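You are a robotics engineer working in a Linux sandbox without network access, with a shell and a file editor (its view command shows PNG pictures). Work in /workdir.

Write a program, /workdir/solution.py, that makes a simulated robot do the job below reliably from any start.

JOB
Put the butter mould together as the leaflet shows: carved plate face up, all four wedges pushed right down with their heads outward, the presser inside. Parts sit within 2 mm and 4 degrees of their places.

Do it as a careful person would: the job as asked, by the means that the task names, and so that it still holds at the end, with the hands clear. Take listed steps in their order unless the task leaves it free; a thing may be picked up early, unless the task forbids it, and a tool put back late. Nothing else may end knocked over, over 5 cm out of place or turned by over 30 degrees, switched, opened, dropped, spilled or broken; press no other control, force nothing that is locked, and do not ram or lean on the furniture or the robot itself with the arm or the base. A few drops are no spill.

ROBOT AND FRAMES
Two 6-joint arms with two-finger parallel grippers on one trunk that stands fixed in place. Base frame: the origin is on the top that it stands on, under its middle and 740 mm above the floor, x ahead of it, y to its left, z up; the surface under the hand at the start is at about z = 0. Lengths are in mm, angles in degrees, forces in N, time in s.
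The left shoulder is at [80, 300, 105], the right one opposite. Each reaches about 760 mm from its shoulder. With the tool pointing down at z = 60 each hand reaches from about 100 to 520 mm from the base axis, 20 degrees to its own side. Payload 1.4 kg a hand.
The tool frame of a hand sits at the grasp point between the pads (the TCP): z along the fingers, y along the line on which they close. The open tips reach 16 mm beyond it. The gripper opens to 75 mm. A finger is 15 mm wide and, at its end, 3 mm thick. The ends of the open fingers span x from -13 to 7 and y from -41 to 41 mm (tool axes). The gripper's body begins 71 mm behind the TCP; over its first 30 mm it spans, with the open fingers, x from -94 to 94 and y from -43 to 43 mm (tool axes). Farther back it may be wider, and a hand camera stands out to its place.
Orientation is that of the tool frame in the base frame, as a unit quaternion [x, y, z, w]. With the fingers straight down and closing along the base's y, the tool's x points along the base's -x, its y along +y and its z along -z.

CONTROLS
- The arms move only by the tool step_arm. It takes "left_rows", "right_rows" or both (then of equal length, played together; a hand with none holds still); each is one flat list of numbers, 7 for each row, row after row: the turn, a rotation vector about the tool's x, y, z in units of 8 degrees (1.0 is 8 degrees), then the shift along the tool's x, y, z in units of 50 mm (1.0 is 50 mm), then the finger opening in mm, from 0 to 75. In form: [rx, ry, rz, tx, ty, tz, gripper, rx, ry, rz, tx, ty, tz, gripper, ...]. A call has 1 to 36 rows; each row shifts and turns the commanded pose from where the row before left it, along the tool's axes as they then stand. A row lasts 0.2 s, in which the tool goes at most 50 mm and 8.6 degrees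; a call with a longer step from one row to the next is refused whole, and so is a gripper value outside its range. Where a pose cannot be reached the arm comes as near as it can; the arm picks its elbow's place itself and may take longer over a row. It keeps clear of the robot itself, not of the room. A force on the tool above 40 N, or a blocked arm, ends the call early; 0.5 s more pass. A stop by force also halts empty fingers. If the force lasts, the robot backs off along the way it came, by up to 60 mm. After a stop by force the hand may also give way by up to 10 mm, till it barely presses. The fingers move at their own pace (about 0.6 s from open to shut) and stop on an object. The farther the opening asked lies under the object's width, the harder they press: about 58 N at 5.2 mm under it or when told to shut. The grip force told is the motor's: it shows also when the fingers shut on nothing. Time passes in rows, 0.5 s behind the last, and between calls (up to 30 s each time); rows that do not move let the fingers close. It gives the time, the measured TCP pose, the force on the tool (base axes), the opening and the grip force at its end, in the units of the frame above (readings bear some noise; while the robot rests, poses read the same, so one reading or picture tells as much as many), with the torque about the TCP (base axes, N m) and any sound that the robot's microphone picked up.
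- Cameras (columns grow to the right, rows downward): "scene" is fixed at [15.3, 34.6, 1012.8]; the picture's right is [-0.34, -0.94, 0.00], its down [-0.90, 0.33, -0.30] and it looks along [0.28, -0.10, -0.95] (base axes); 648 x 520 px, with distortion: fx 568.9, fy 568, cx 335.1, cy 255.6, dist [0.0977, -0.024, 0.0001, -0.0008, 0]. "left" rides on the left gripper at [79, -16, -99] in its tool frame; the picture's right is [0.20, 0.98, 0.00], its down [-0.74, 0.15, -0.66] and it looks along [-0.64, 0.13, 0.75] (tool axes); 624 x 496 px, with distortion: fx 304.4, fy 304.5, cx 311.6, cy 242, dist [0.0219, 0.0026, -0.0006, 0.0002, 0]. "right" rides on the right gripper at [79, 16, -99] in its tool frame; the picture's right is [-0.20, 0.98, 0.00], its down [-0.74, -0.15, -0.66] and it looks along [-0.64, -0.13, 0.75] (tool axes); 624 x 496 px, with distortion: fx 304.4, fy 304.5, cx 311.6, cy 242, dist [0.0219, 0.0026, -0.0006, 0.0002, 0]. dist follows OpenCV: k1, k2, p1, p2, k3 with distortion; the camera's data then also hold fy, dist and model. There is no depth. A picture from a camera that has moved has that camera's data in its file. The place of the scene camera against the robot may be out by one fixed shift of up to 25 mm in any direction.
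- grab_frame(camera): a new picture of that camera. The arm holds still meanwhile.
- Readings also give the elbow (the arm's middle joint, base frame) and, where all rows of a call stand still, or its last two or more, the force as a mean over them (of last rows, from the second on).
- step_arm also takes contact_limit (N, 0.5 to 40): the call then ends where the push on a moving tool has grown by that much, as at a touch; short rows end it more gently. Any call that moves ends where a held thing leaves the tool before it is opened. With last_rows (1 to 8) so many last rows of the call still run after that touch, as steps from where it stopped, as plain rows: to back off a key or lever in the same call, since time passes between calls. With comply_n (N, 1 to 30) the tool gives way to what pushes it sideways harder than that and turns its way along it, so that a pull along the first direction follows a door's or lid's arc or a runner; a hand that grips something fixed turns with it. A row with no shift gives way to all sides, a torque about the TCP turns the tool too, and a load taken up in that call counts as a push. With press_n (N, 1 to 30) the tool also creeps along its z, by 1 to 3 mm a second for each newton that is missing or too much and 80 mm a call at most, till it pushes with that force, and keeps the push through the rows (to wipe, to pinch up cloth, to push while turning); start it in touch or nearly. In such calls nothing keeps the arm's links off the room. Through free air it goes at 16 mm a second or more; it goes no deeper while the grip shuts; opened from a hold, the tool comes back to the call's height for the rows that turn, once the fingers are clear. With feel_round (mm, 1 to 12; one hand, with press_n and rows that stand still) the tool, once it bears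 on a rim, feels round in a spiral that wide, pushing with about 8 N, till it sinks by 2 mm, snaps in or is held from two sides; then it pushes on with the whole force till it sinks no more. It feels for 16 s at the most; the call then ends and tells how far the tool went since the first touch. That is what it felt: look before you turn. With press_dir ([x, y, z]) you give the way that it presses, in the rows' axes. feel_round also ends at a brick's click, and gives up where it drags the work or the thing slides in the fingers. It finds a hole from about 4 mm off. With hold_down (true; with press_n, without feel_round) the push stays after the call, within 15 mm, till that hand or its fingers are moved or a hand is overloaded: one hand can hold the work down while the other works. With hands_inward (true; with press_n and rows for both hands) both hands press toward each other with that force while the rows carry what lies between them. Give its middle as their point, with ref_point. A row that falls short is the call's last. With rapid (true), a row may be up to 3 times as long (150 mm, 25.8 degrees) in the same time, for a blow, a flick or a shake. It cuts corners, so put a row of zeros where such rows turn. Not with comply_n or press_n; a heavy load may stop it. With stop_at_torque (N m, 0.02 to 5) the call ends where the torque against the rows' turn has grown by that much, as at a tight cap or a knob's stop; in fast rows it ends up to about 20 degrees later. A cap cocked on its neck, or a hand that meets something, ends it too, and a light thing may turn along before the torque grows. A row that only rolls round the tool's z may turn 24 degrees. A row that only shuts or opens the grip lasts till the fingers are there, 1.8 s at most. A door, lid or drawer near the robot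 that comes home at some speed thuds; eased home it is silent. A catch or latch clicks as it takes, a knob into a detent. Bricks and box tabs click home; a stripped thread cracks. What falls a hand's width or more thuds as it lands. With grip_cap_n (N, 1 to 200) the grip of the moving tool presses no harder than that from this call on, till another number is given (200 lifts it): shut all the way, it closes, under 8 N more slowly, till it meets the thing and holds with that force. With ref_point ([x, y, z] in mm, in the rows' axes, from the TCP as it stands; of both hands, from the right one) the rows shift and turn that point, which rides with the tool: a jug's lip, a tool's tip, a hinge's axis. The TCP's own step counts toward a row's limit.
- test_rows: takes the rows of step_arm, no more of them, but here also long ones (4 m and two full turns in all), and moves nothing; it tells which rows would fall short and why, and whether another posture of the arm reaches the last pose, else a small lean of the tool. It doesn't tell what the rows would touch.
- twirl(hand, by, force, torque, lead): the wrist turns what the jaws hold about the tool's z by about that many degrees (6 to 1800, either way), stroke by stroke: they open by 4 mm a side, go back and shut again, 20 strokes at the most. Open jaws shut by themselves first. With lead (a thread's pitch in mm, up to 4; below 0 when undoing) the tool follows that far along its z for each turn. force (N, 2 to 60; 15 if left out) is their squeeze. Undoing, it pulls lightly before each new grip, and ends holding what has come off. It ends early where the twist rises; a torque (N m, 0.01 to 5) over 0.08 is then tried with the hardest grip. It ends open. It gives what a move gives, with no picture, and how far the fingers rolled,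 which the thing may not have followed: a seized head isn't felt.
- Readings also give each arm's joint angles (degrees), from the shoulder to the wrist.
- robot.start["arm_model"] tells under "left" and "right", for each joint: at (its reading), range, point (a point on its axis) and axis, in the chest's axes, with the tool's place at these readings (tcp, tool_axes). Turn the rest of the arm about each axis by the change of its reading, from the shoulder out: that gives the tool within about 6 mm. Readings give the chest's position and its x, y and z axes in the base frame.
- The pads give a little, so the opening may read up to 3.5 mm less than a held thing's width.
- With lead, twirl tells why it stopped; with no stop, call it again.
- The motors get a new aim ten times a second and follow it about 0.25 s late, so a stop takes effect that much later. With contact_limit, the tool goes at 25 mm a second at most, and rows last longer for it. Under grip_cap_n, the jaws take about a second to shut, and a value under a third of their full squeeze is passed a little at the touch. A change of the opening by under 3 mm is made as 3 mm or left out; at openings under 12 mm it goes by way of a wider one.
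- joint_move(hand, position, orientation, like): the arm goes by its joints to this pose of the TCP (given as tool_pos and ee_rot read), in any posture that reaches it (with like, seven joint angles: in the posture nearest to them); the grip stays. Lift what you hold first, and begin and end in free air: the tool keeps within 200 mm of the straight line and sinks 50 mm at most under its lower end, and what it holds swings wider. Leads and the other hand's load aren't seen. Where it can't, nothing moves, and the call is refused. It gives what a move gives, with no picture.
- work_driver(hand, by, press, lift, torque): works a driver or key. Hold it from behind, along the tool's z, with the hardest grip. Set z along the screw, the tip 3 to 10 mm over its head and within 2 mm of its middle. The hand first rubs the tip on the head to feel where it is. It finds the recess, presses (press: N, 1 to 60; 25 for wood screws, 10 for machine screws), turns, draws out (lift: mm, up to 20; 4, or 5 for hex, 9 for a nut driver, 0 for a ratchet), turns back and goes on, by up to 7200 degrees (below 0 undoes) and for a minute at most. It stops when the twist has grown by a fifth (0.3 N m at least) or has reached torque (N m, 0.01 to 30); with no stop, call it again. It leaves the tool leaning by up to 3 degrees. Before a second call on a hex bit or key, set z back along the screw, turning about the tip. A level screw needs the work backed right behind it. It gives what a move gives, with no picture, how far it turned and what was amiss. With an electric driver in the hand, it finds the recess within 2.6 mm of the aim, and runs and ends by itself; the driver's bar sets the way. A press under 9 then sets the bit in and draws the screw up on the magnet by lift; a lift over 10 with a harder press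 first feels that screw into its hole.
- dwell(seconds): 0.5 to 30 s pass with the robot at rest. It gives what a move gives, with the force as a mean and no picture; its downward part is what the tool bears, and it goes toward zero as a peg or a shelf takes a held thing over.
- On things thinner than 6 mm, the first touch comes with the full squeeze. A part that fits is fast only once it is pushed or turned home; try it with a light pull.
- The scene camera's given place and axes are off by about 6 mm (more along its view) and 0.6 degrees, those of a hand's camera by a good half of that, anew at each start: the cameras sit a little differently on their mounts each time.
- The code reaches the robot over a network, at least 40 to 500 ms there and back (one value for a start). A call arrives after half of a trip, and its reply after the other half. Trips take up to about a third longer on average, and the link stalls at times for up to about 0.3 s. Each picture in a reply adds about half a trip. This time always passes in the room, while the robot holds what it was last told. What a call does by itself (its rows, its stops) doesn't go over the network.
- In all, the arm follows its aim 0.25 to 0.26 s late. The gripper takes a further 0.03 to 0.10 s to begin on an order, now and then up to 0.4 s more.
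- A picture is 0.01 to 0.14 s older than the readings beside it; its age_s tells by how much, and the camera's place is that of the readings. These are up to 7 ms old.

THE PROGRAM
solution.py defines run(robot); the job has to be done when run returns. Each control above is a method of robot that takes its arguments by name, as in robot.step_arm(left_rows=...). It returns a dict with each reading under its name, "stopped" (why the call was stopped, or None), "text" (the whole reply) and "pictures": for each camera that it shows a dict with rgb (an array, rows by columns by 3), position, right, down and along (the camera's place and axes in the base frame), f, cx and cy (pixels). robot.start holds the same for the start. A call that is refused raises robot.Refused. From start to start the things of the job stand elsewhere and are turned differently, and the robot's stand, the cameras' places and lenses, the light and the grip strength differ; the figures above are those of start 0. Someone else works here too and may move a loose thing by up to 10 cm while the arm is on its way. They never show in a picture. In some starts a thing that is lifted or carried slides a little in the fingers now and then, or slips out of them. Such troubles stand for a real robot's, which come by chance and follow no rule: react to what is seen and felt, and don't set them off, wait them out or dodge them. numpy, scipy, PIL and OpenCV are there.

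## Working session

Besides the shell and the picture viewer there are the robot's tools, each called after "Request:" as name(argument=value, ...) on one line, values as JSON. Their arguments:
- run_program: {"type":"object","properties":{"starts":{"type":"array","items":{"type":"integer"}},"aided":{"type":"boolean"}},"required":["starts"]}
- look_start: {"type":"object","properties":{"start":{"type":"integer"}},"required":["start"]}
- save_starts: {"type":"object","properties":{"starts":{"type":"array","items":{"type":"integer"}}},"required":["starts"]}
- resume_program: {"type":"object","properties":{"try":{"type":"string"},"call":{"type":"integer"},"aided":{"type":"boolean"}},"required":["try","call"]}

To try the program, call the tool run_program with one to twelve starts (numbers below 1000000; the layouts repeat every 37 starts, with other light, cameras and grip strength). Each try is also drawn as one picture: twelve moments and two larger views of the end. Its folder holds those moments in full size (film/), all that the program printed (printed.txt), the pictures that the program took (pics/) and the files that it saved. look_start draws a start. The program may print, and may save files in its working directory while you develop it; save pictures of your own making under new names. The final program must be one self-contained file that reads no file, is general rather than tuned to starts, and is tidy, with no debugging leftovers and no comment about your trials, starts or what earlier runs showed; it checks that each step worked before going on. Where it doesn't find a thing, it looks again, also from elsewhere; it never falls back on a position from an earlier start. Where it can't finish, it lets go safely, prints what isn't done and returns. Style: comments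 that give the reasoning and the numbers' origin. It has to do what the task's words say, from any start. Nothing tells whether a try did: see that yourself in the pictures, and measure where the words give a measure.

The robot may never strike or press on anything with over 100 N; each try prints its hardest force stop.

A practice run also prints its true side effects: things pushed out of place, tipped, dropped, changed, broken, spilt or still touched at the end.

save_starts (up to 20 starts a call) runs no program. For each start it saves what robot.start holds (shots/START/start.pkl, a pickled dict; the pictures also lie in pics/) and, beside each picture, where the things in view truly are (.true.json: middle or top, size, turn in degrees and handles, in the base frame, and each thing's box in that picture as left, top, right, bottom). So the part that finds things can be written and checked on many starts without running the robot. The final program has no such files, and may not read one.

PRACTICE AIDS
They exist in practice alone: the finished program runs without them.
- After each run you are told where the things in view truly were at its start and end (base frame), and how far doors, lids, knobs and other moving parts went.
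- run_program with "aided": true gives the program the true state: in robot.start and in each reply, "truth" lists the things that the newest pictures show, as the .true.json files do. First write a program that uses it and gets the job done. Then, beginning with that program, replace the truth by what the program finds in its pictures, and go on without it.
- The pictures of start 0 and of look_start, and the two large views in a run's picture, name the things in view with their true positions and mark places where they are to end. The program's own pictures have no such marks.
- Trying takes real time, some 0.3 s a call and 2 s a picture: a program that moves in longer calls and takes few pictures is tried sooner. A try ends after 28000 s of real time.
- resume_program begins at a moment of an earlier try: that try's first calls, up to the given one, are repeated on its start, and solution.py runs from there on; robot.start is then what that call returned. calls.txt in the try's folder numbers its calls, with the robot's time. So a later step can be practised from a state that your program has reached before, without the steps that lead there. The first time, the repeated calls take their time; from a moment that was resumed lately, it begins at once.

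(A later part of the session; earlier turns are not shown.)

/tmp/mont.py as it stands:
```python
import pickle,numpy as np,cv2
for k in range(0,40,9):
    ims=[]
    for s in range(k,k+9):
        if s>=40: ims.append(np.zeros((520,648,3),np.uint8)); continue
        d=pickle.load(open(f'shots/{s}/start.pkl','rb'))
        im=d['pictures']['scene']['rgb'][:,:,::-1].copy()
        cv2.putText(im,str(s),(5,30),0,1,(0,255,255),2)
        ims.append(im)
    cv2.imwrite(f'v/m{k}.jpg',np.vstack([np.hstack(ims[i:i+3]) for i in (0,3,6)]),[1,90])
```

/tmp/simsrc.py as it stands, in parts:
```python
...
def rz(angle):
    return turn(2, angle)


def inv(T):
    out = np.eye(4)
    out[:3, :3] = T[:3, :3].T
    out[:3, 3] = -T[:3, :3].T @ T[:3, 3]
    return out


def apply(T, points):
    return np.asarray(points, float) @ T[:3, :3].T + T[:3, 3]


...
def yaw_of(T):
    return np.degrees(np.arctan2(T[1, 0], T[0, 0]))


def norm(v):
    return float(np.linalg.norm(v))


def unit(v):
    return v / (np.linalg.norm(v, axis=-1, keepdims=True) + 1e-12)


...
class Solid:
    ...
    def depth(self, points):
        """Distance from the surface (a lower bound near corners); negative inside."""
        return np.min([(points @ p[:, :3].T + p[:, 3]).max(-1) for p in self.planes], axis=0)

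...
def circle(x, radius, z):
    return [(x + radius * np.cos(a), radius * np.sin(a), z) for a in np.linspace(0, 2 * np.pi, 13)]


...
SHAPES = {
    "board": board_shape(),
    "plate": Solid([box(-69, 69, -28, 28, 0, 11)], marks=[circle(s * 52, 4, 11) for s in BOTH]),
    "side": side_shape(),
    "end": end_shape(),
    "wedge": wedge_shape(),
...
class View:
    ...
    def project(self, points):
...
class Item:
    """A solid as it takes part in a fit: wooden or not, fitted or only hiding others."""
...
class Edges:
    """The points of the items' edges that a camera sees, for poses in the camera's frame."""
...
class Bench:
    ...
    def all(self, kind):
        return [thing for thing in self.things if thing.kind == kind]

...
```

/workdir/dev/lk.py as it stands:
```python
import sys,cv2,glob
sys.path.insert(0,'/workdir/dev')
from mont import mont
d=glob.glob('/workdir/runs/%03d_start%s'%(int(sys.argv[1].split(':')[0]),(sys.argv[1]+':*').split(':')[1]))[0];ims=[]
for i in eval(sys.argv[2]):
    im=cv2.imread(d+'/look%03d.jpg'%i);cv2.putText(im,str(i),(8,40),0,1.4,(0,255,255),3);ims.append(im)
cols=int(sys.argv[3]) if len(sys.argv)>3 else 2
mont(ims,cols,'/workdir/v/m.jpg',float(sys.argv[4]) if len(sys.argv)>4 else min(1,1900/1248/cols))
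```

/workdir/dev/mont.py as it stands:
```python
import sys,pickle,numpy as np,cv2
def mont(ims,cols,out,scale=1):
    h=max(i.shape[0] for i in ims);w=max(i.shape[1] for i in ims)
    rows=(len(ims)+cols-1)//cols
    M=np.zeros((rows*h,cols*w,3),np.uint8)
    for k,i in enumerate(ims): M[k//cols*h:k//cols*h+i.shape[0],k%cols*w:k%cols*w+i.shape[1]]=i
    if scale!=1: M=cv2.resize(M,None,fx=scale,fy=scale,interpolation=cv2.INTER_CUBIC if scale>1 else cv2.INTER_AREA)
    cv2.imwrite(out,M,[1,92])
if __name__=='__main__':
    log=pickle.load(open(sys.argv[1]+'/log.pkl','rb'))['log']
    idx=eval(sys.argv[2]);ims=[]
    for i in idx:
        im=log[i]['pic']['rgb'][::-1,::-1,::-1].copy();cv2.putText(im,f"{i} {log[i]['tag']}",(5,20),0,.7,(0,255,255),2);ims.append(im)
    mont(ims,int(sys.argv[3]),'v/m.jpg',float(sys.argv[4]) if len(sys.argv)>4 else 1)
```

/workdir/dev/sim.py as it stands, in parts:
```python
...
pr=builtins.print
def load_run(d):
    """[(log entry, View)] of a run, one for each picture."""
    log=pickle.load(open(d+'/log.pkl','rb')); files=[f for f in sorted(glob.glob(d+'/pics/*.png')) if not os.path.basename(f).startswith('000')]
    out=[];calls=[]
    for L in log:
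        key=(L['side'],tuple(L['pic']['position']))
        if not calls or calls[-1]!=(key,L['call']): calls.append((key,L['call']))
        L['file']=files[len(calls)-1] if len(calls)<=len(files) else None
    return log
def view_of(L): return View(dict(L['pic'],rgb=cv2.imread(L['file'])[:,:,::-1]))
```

```bash
cd /workdir/dev; cat > bias.py <<'EOF'
import sys; sys.path.insert(0,'/workdir/dev')
from sim import *
NAMES={'mould board':'board','carved plate':'plate','mould side':'side','arched mould end':'end','wedge':'wedge','butter presser':'presser','wedge block':'block','drying rack':'rack'}
def true_of(truth,kind,near):
    c=[t for t in truth if NAMES.get(t['name'])==kind]
    if not c: return None
    c=min(c,key=lambda c:norm(c['centre']-near)); return c if norm(c['centre']-near)<40 else None
def rel_error(L,k,T,ref='board'):
    """error of the part's middle in the reference's frame, and the ray there"""
    B=[T for kk,T,h in L['things'] if kk==ref]
    if not B or not L['truth']: return None
    B=B[0]; m=apply(T,SHAPES[k].middle); b=apply(B,SHAPES[ref].middle)
    tm,tb=true_of(L['truth'],k,m),true_of(L['truth'],ref,b)
    if tm is None or tb is None: return None
    yaw=tb['yaw']+180*round((yaw_of(B)-tb['yaw'])/180)
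    e=(m-b)@B[:3,:3]-(np.array(tm['centre'])-tb['centre'])@rz(yaw)[:3,:3]
    return e, unit(m-L['camera'][:3,3])@B[:3,:3]
def carries(log):
    out=[];last=None
    for i,L in enumerate(log):
        held=[(k,T) for k,T,h in L['things'] if h]
        if held:
            if last!=held[0][0]: out.append([])
            out[-1].append((L,)+held[0])
        last=held[0][0] if held else None
    return out
if __name__=='__main__':
  for d in sorted(glob.glob('/workdir/runs/'+sys.argv[1])):
    pr(d)
    for c in carries(pickle.load(open(d+'/log.pkl','rb'))):
        k=c[0][1]; depth=[norm(apply(inv(L['camera'])@T,SHAPES[k].middle)) for L,k,T in c]
        rows=[(L,rel_error(L,k,T)) for L,k,T in c[1:5] if T[2,3]<105 and norm(T[:2,3]-[B for kk,B,h in L['things'] if kk=='board'][0][:2,3])<140] if all(any(kk=='board' for kk,_,_ in L['things']) for L,_,_ in c) else []
        rows=[(L,r) for L,r in rows if r]
        if rows:
            e=np.mean([r[0] for L,r in rows],0); ray=rows[-1][1][1]
            pr('%-7s n%3d e %s along %5.1f'%(k,rows[-1][0]['n'],e.round(1),e@ray),'ray',ray.round(1),'depth drift',(np.array(depth[1:5])-depth[0]).round(1))
EOF
python3 bias.py "015_*"; grep "grasped\|lifted" ../runs/015_start0/debug.txt
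```

```text
/workdir/runs/015_start0
plate   n 16 e [ 0.4 -0.2 -0.1] along  -0.1 ray [-0.5  0.1 -0.8] depth drift [-0.1 -0.2 -0.3]
side    n 25 e [ 0.7 -0.2  0. ] along   0.5 ray [ 0.7  0.1 -0.7] depth drift [0.2 0.3 0.4 0.4]
side    n 35 e [-0.6 -0.1  0.8] along  -0.9 ray [ 0.9  0.1 -0.5] depth drift [0.2 0.2 0.2 0.2]
end     n 44 e [ 0.1 -0.9  0.8] along  -1.2 ray [-0.1  0.7 -0.7] depth drift [0.1 0.1 0.1 0.1]
end     n 55 e [0.4 0.  0.2] along   0.0 ray [ 0.1  0.9 -0.3] depth drift [0.1 0.2 0.2 0.2]
wedge   n 65 e [ 2.4  0.5 -0.6] along   1.7 ray [ 0.5 -0.1 -0.8] depth drift [0.  0.1 0.1 0.1]
wedge   n 78 e [-0.2 -0.2  0.5] along  -0.2 ray [-0.7  0.1 -0.7] depth drift [0.5 0.6 0.6 0.6]
wedge   n 86 e [1.5 0.9 0. ] along  -0.9 ray [-0.6  0.1 -0.8] depth drift [0.1 0.1 0.1]
wedge   n 95 e [ 1.3 -0.2  1. ] along  -1.7 ray [-0.9  0.1 -0.5] depth drift [0.  0.1 0.1 0.2]
presser n120 e [1.1 0.5 2.5] along  -1.7 ray [-0.5  0.6 -0.6] depth drift [-0.1 -0.2 -0.2 -0.8]
/workdir/runs/015_start2
plate   n 16 e [ 0.1 -0.3  0.2] along  -0.2 ray [-0.7 -0.1 -0.7] depth drift [0. 0. 0.]
side    n 24 e [-0.1  0.1 -0.7] along   0.6 ray [-0.7 -0.1 -0.8] depth drift [-0.  -0.1 -0.1]
side    n 33 e [-0.8  0.1 -0.1] along   0.6 ray [-0.7 -0.1 -0.8] depth drift [-0.1 -0.2 -0.2 -0.2]
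end     n 42 e [-0.1 -0.6  0.7] along  -0.2 ray [ 0.1 -0.6 -0.8] depth drift [-0.1 -0.2 -0.2 -0.3]
end     n 59 e [-0.4  1.2  0.9] along  -1.5 ray [ 0.1 -0.7 -0.7] depth drift [-0.  -0.1 -0.1 -0.1]
wedge   n 69 e [0.3 0.7 0.9] along  -0.7 ray [ 0.6 -0.1 -0.8] depth drift [-0.2 -0.4 -0.5 -0.6]
wedge   n 79 e [-0.6  0.6  0.8] along  -1.0 ray [ 0.8 -0.1 -0.6] depth drift [0.1 0.2 0.2 0.2]
wedge   n 88 e [ 0.5 -0.4 -0.9] along   0.9 ray [ 0.9  0.1 -0.5] depth drift [0.3 0.4 0.4]
wedge   n 96 e [-0.3 -1.   1.1] along  -0.9 ray [ 0.9  0.1 -0.5] depth drift [0.1 0.1 0.1]
presser n120 e [ 2.3 -0.3  6.9] along  -1.0 ray [ 0.8 -0.4 -0.4] depth drift [-0.3 -0.7 -1.6 -2.1]
/workdir/runs/015_start4
/workdir/runs/015_start9
plate   n 17 e [-0.6 -0.2 -0. ] along   0.4 ray [-0.6 -0.1 -0.8] depth drift [0.1 0.1 0.1 0. ]
side    n 26 e [-1.2 -0.  -0.7] along   1.3 ray [-0.7 -0.1 -0.7] depth drift [-0.1 -0.2 -0.3]
side    n 35 e [-0.7  0.1  0.5] along   0.0 ray [-0.7 -0.1 -0.8] depth drift [0.1 0.2 0.3 0.3]
end     n 44 e [-0.2 -0.8  1. ] along  -1.2 ray [-0.1  0.6 -0.8] depth drift [-0.2 -0.3 -0.4 -0.5]
  grasped gap 54.9 err [1.33 0.   1.48 0.   0.15 0.  ]
  lifted c25 t64 err [-0.05 -0.03  1.01  0.06  0.08  0.04]
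  grasped gap 14.3 err [-0.29  0.    0.95 -0.   -0.2   0.  ]
  lifted c49 t107 err [-0.72 -0.13  1.22  0.39 -0.37  0.19]
  grasped gap 14.3 err [ 1.47  0.    0.83  0.   -0.09  0.  ]
  lifted c76 t150 err [ 1.15 -0.04  1.01 -0.21  0.19 -0.08]
  grasped gap 13.3 err [0.02 0.   0.94 0.   0.05 0.  ]
  lifted c101 t196 err [ 0.15 -0.03  0.93 -0.38  0.41  0.22]
  grasped gap 13.3 err [2.61 0.   2.53 0.   0.26 0.  ]
  lifted c129 t245 err [ 2.59 -0.04  2.38 -0.66  0.72  0.51]
  grasped gap 5.9 err [-0.74  0.    1.85  0.    0.38  0.  ]
  lifted c154 t285 err [-1.02 -0.23  1.75  0.27  0.18 -0.01]
  grasped gap 5.9 err [0.88 0.   1.1  0.   0.02 0.  ]
  lifted c199 t357 err [ 0.54  0.01  1.04  0.01 -0.13  0.25]
  grasped gap 5.9 err [ 0.24  0.    0.3   0.   -0.02  0.  ]
  lifted c225 t396 err [-0.08  0.23  0.33  0.27 -0.2   0.19]
  grasped gap 5.9 err [1.28 0.   0.26 0.   0.12 0.  ]
  lifted c249 t433 err [ 0.89  0.15  0.31  0.47 -0.06  0.34]
  grasped gap 26.2 err [ 1.5   0.    2.06 -0.    0.28 -0.  ]
  lifted c327 t547 err [ 1.01  0.08  1.36  0.21 -0.06  0.12]
```

View /workdir/runs/015_start0/film.png

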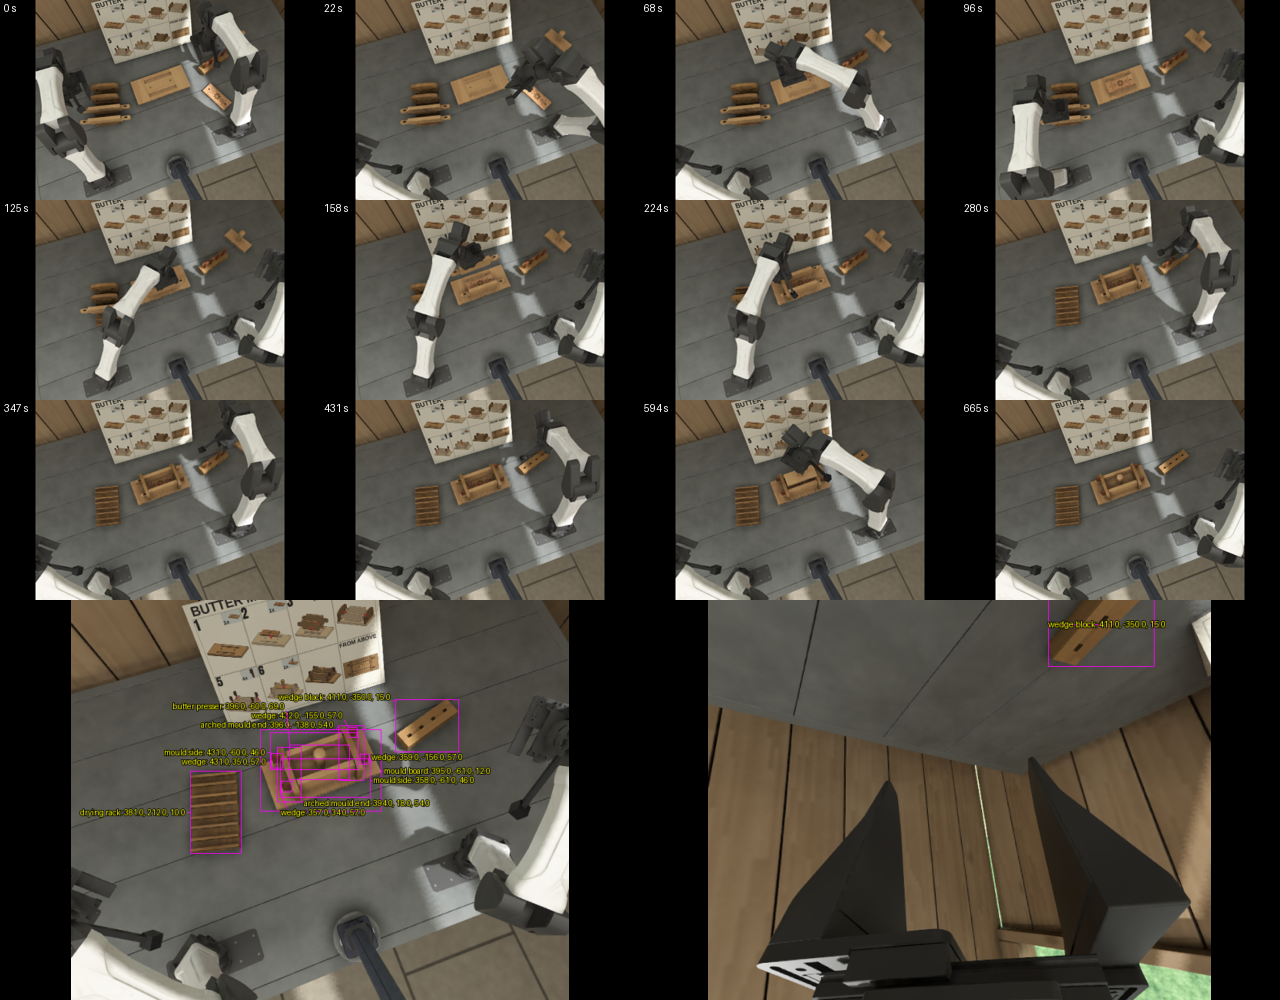

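```bash
cd /workdir/dev; ls ../runs/015_start0/film; grep -n "push" -A9 ../runs/015_start0/debug.txt | grep look | head -8 | cut -c1-200; python3 lk.py 15:0 "[63,66,100,101]" 2 1
```

```text
00_0s.png
01_22s.png
02_68s.png
03_96s.png
04_125s.png
05_158s.png
06_224s.png
07_280s.png
08_347s.png
09_431s.png
10_594s.png
11_665s.png
222-  look 98 r call 269 (0.3s) boa 31/1.00 pla 60/0.95 sid 134/0.84 end 57/1.00 end 9/0.78 wed 64/0.89 pre 18/1.00 blo 79/0.77
223-  look 99 r call 271 (0.2s) boa 31/1.00 pla 54/0.98 sid 135/0.91 end 57/0.95 end 14/0.79 wed 64/0.92 pre 25/1.00 blo 81/0.78
224-  look 100 r call 273 (0.3s) boa 32/1.00 pla 55/0.95 sid 117/0.90 end 60/0.97 wed 67/0.96 wed 10/1.00 pre 12/1.00 blo 76/0.76
226-  look 101 r call 279 (0.3s) boa 32/1.00 pla 59/0.95 sid 124/0.84 end 58/1.00 end 1/1.00 pre 25/1.00 blo 90/0.80 | wed 66/0.94
229-  look 102 r call 281 (0.4s) boa 194/1.00 pla 51/0.98 sid 132/0.75 sid 131/0.93 end 117/0.93 end 37/0.78 wed 18/0.94 wed 72/0.92 pre 88/0.99 blo 209/1.00
230-  look 103 r call 283 (0.4s) boa 176/1.00 pla 52/1.00 sid 137/0.79 sid 143/0.90 end 111/0.94 end 43/0.91 wed 22/0.91 wed 69/0.96 wed 5/1.00 pre 96/0.99 blo 205/0.98
231-  look 104 r call 285 (0.3s) boa 200/0.99 pla 49/1.00 sid 121/0.87 sid 119/0.95 end 107/0.94 end 22/0.86 wed 3/0.33 wed 68/0.94 pre 74/0.99 blo 185/0.99
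233-  look 105 r call 291 (0.6s) boa 189/0.99 pla 50/0.92 sid 134/0.83 sid 136/0.88 end 117/0.93 end 35/0.80 wed 55/0.95 wed 1/1.00 pre 81/1.00 blo 197/0.99 | wed 66/0.92
```

View /workdir/v/m.jpg

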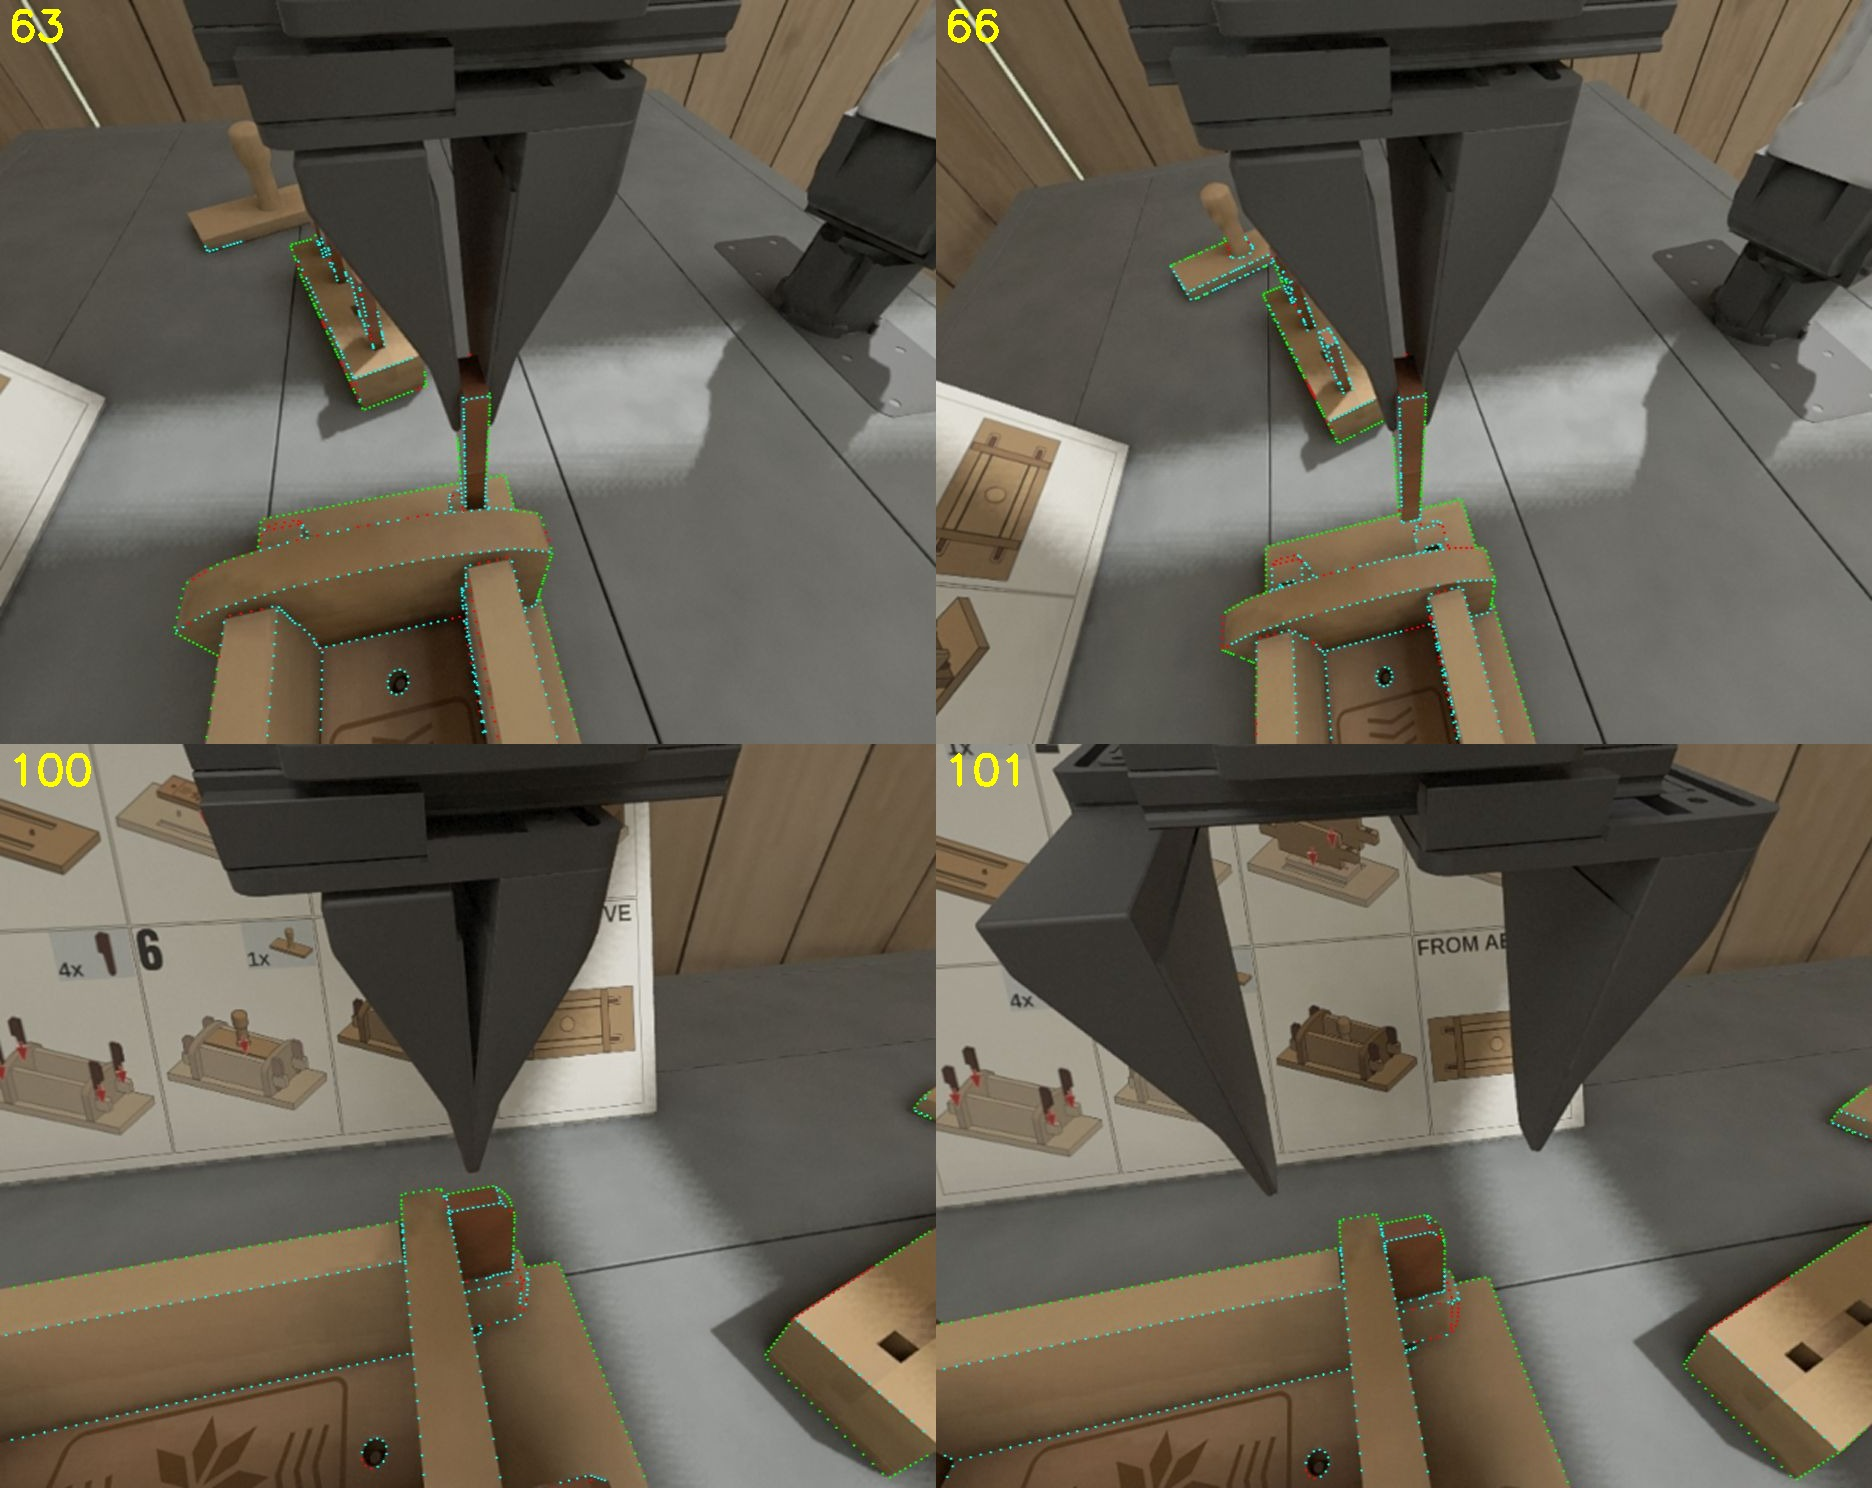

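```bash
cd /workdir/dev; cat > /tmp/a.py <<'EOF'
import sys; sys.path.insert(0,'/workdir/dev')
from sim import *
ims=[]
for d,ns in (('015_start2',(115,116)),('015_start0',(115,116,135))):
    log=load_run('/workdir/runs/'+d)
    for n in ns:
        L=log[min(n,len(log)-1)]; v=view_of(L); T=[T for k,T,h in L['things'] if k=='presser'][0]; C=inv(L['camera'])@T
        c=v.project(apply(C,[[0,0,55]]))[0]; z=5; R=(60,85)
        x0,y0=int(c[0])-R[0],int(c[1])-R[1]
        im=cv2.warpAffine((255*(v.rgb[:,:,::-1]/255)**.7).astype(np.uint8),np.array([[z,0,-z*x0],[0,z,-z*y0]],float),(2*R[0]*z,2*R[1]*z),flags=cv2.INTER_CUBIC)
        e=Edges(v,[Item(SHAPES['presser'])],[C],2)
        for p in (e.pixels-(x0,y0))*z: cv2.circle(im,(int(p[0]),int(p[1])),1,(0,255,0),-1)
        ims.append(im[::-1,::-1])
cv2.imwrite('/workdir/v/m.jpg',cv2.resize(np.hstack(ims),None,fx=.63,fy=.63,interpolation=cv2.INTER_AREA))
EOF
python3 /tmp/a.py; grep -c "" ../runs/015_start2/debug.txt; grep "PLAN\|circle w\|circle s\|SETB" ../runs/015_start2/debug.txt | head -24 | cut -c1-140
```

```text
551
PLAN c14 t47 plate left lean 10 width 56 from [299.96 -94.62   0.  ] to board [ 0.  0. 16.] cost 1.6
PLAN c37 t93 side left lean 5 width 15 from [237.53 459.88   8.04] to board [ 0.  36.5 11. ] cost 1.2
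circle side 3.0 z 4.4
PLAN c61 t141 side left lean 5 width 15 from [186.78 471.38   7.9 ] to board [  0.  -36.5  11. ] cost 1.3
PLAN c86 t189 end left lean 5 width 14 from [288.38 451.26   8.36] to board [77.  0. 16.] cost 1.2
SETBACK c110 t236 the end does not slide on
PLAN c114 t245 end left lean 5 width 13.3 from [327.05 286.92 117.6 ] to board [77.  0. 16.] cost 0.5
PLAN c129 t270 end left lean 10 width 14 from [340.3  439.38   8.22] to board [-77.   0.  16.] cost 1.3
PLAN c154 t315 wedge right lean 10 width 7 from [ 437.27 -173.85    6.05] to board [-84.   36.5  20.4] cost 2.2
PLAN c183 t368 wedge right lean 30 width 7 from [ 432.81 -136.82    6.19] to board [-84.  -36.5  20.4] cost 3.3
circle wedge 3.0 z 32.8
PLAN c212 t417 wedge left lean 35 width 7 from [425.16 -60.24   6.11] to board [84.  36.5 20.4] cost 7.2
PLAN c237 t465 wedge left lean 35 width 7 from [429.41 -98.16   6.17] to board [ 84.  -36.5  20.4] cost 9.2
PLAN push c261 t509
PLAN push c273 t528
PLAN push c285 t545
PLAN push c297 t562
PLAN c309 t578 presser right lean 40 width 28 from [ 235.27 -334.67    0.  ] to board [ 0.  0. 27.] cost 5.3
SETBACK c338 t649 the presser does not go in
PLAN c342 t657 presser right lean 41 width 26.3 from [296.69 161.53 118.33] to board [ 0.  0. 27.] cost 0.8
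SETBACK c361 t702 the presser does not go in
PLAN c365 t710 presser right lean 43 width 26.3 from [299.   167.85 119.97] to board [ 0.  0. 27.] cost 0.7
SETBACK c388 t762 the presser does not go in
PLAN c392 t770 presser right lean 44 width 26.3 from [301.56 167.5  121.74] to board [ 0.  0. 27.] cost 0.7
```

View /workdir/v/m.jpg

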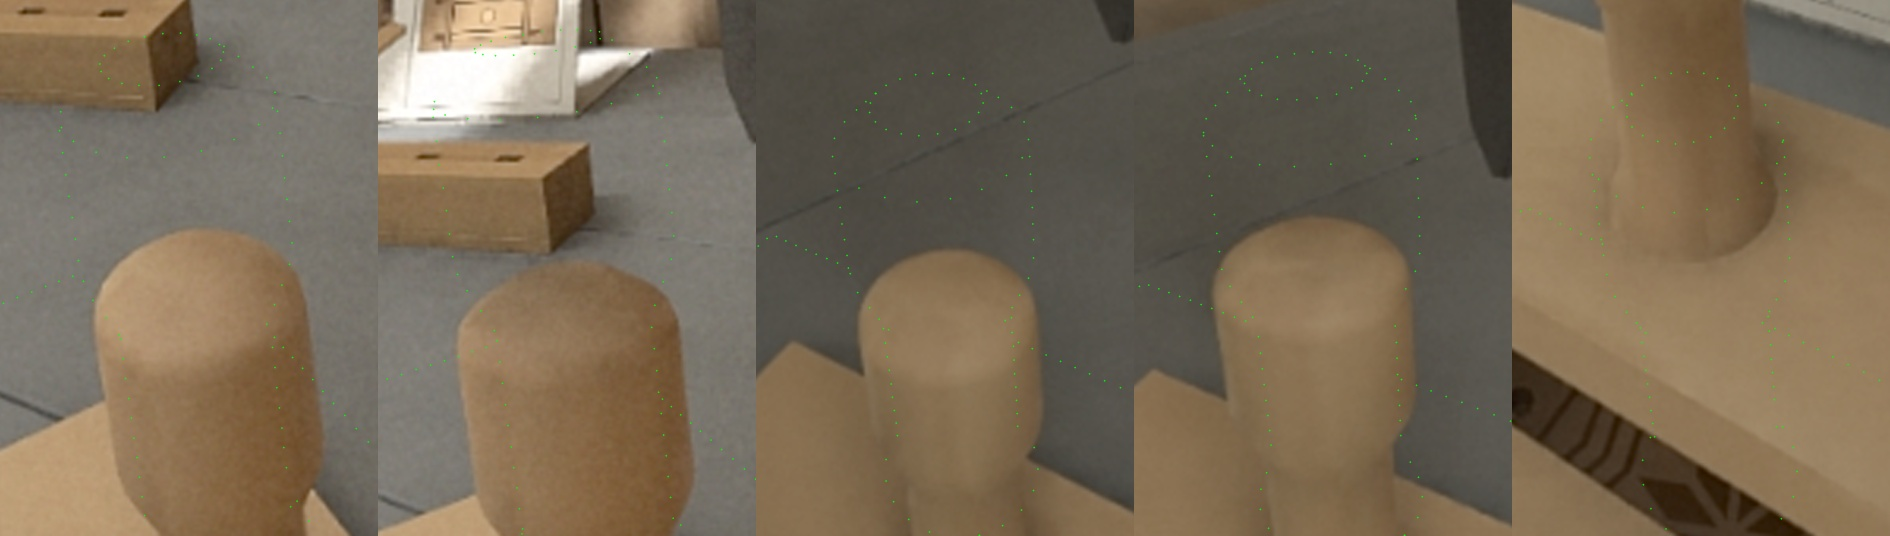

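```bash
cd /workdir/dev; ls ../runs/015_start0/pics | head -9; sed -i "s/if not os.path.basename(f).startswith('000')\]/if not os.path.basename(f).startswith('000') and 'scene' not in f]/" sim.py; python3 /tmp/a.py
```

```text
000_left.json
000_left.png
000_right.json
000_right.png
000_scene.json
000_scene.png
004_scene.json
004_scene.png
007_right.json
```

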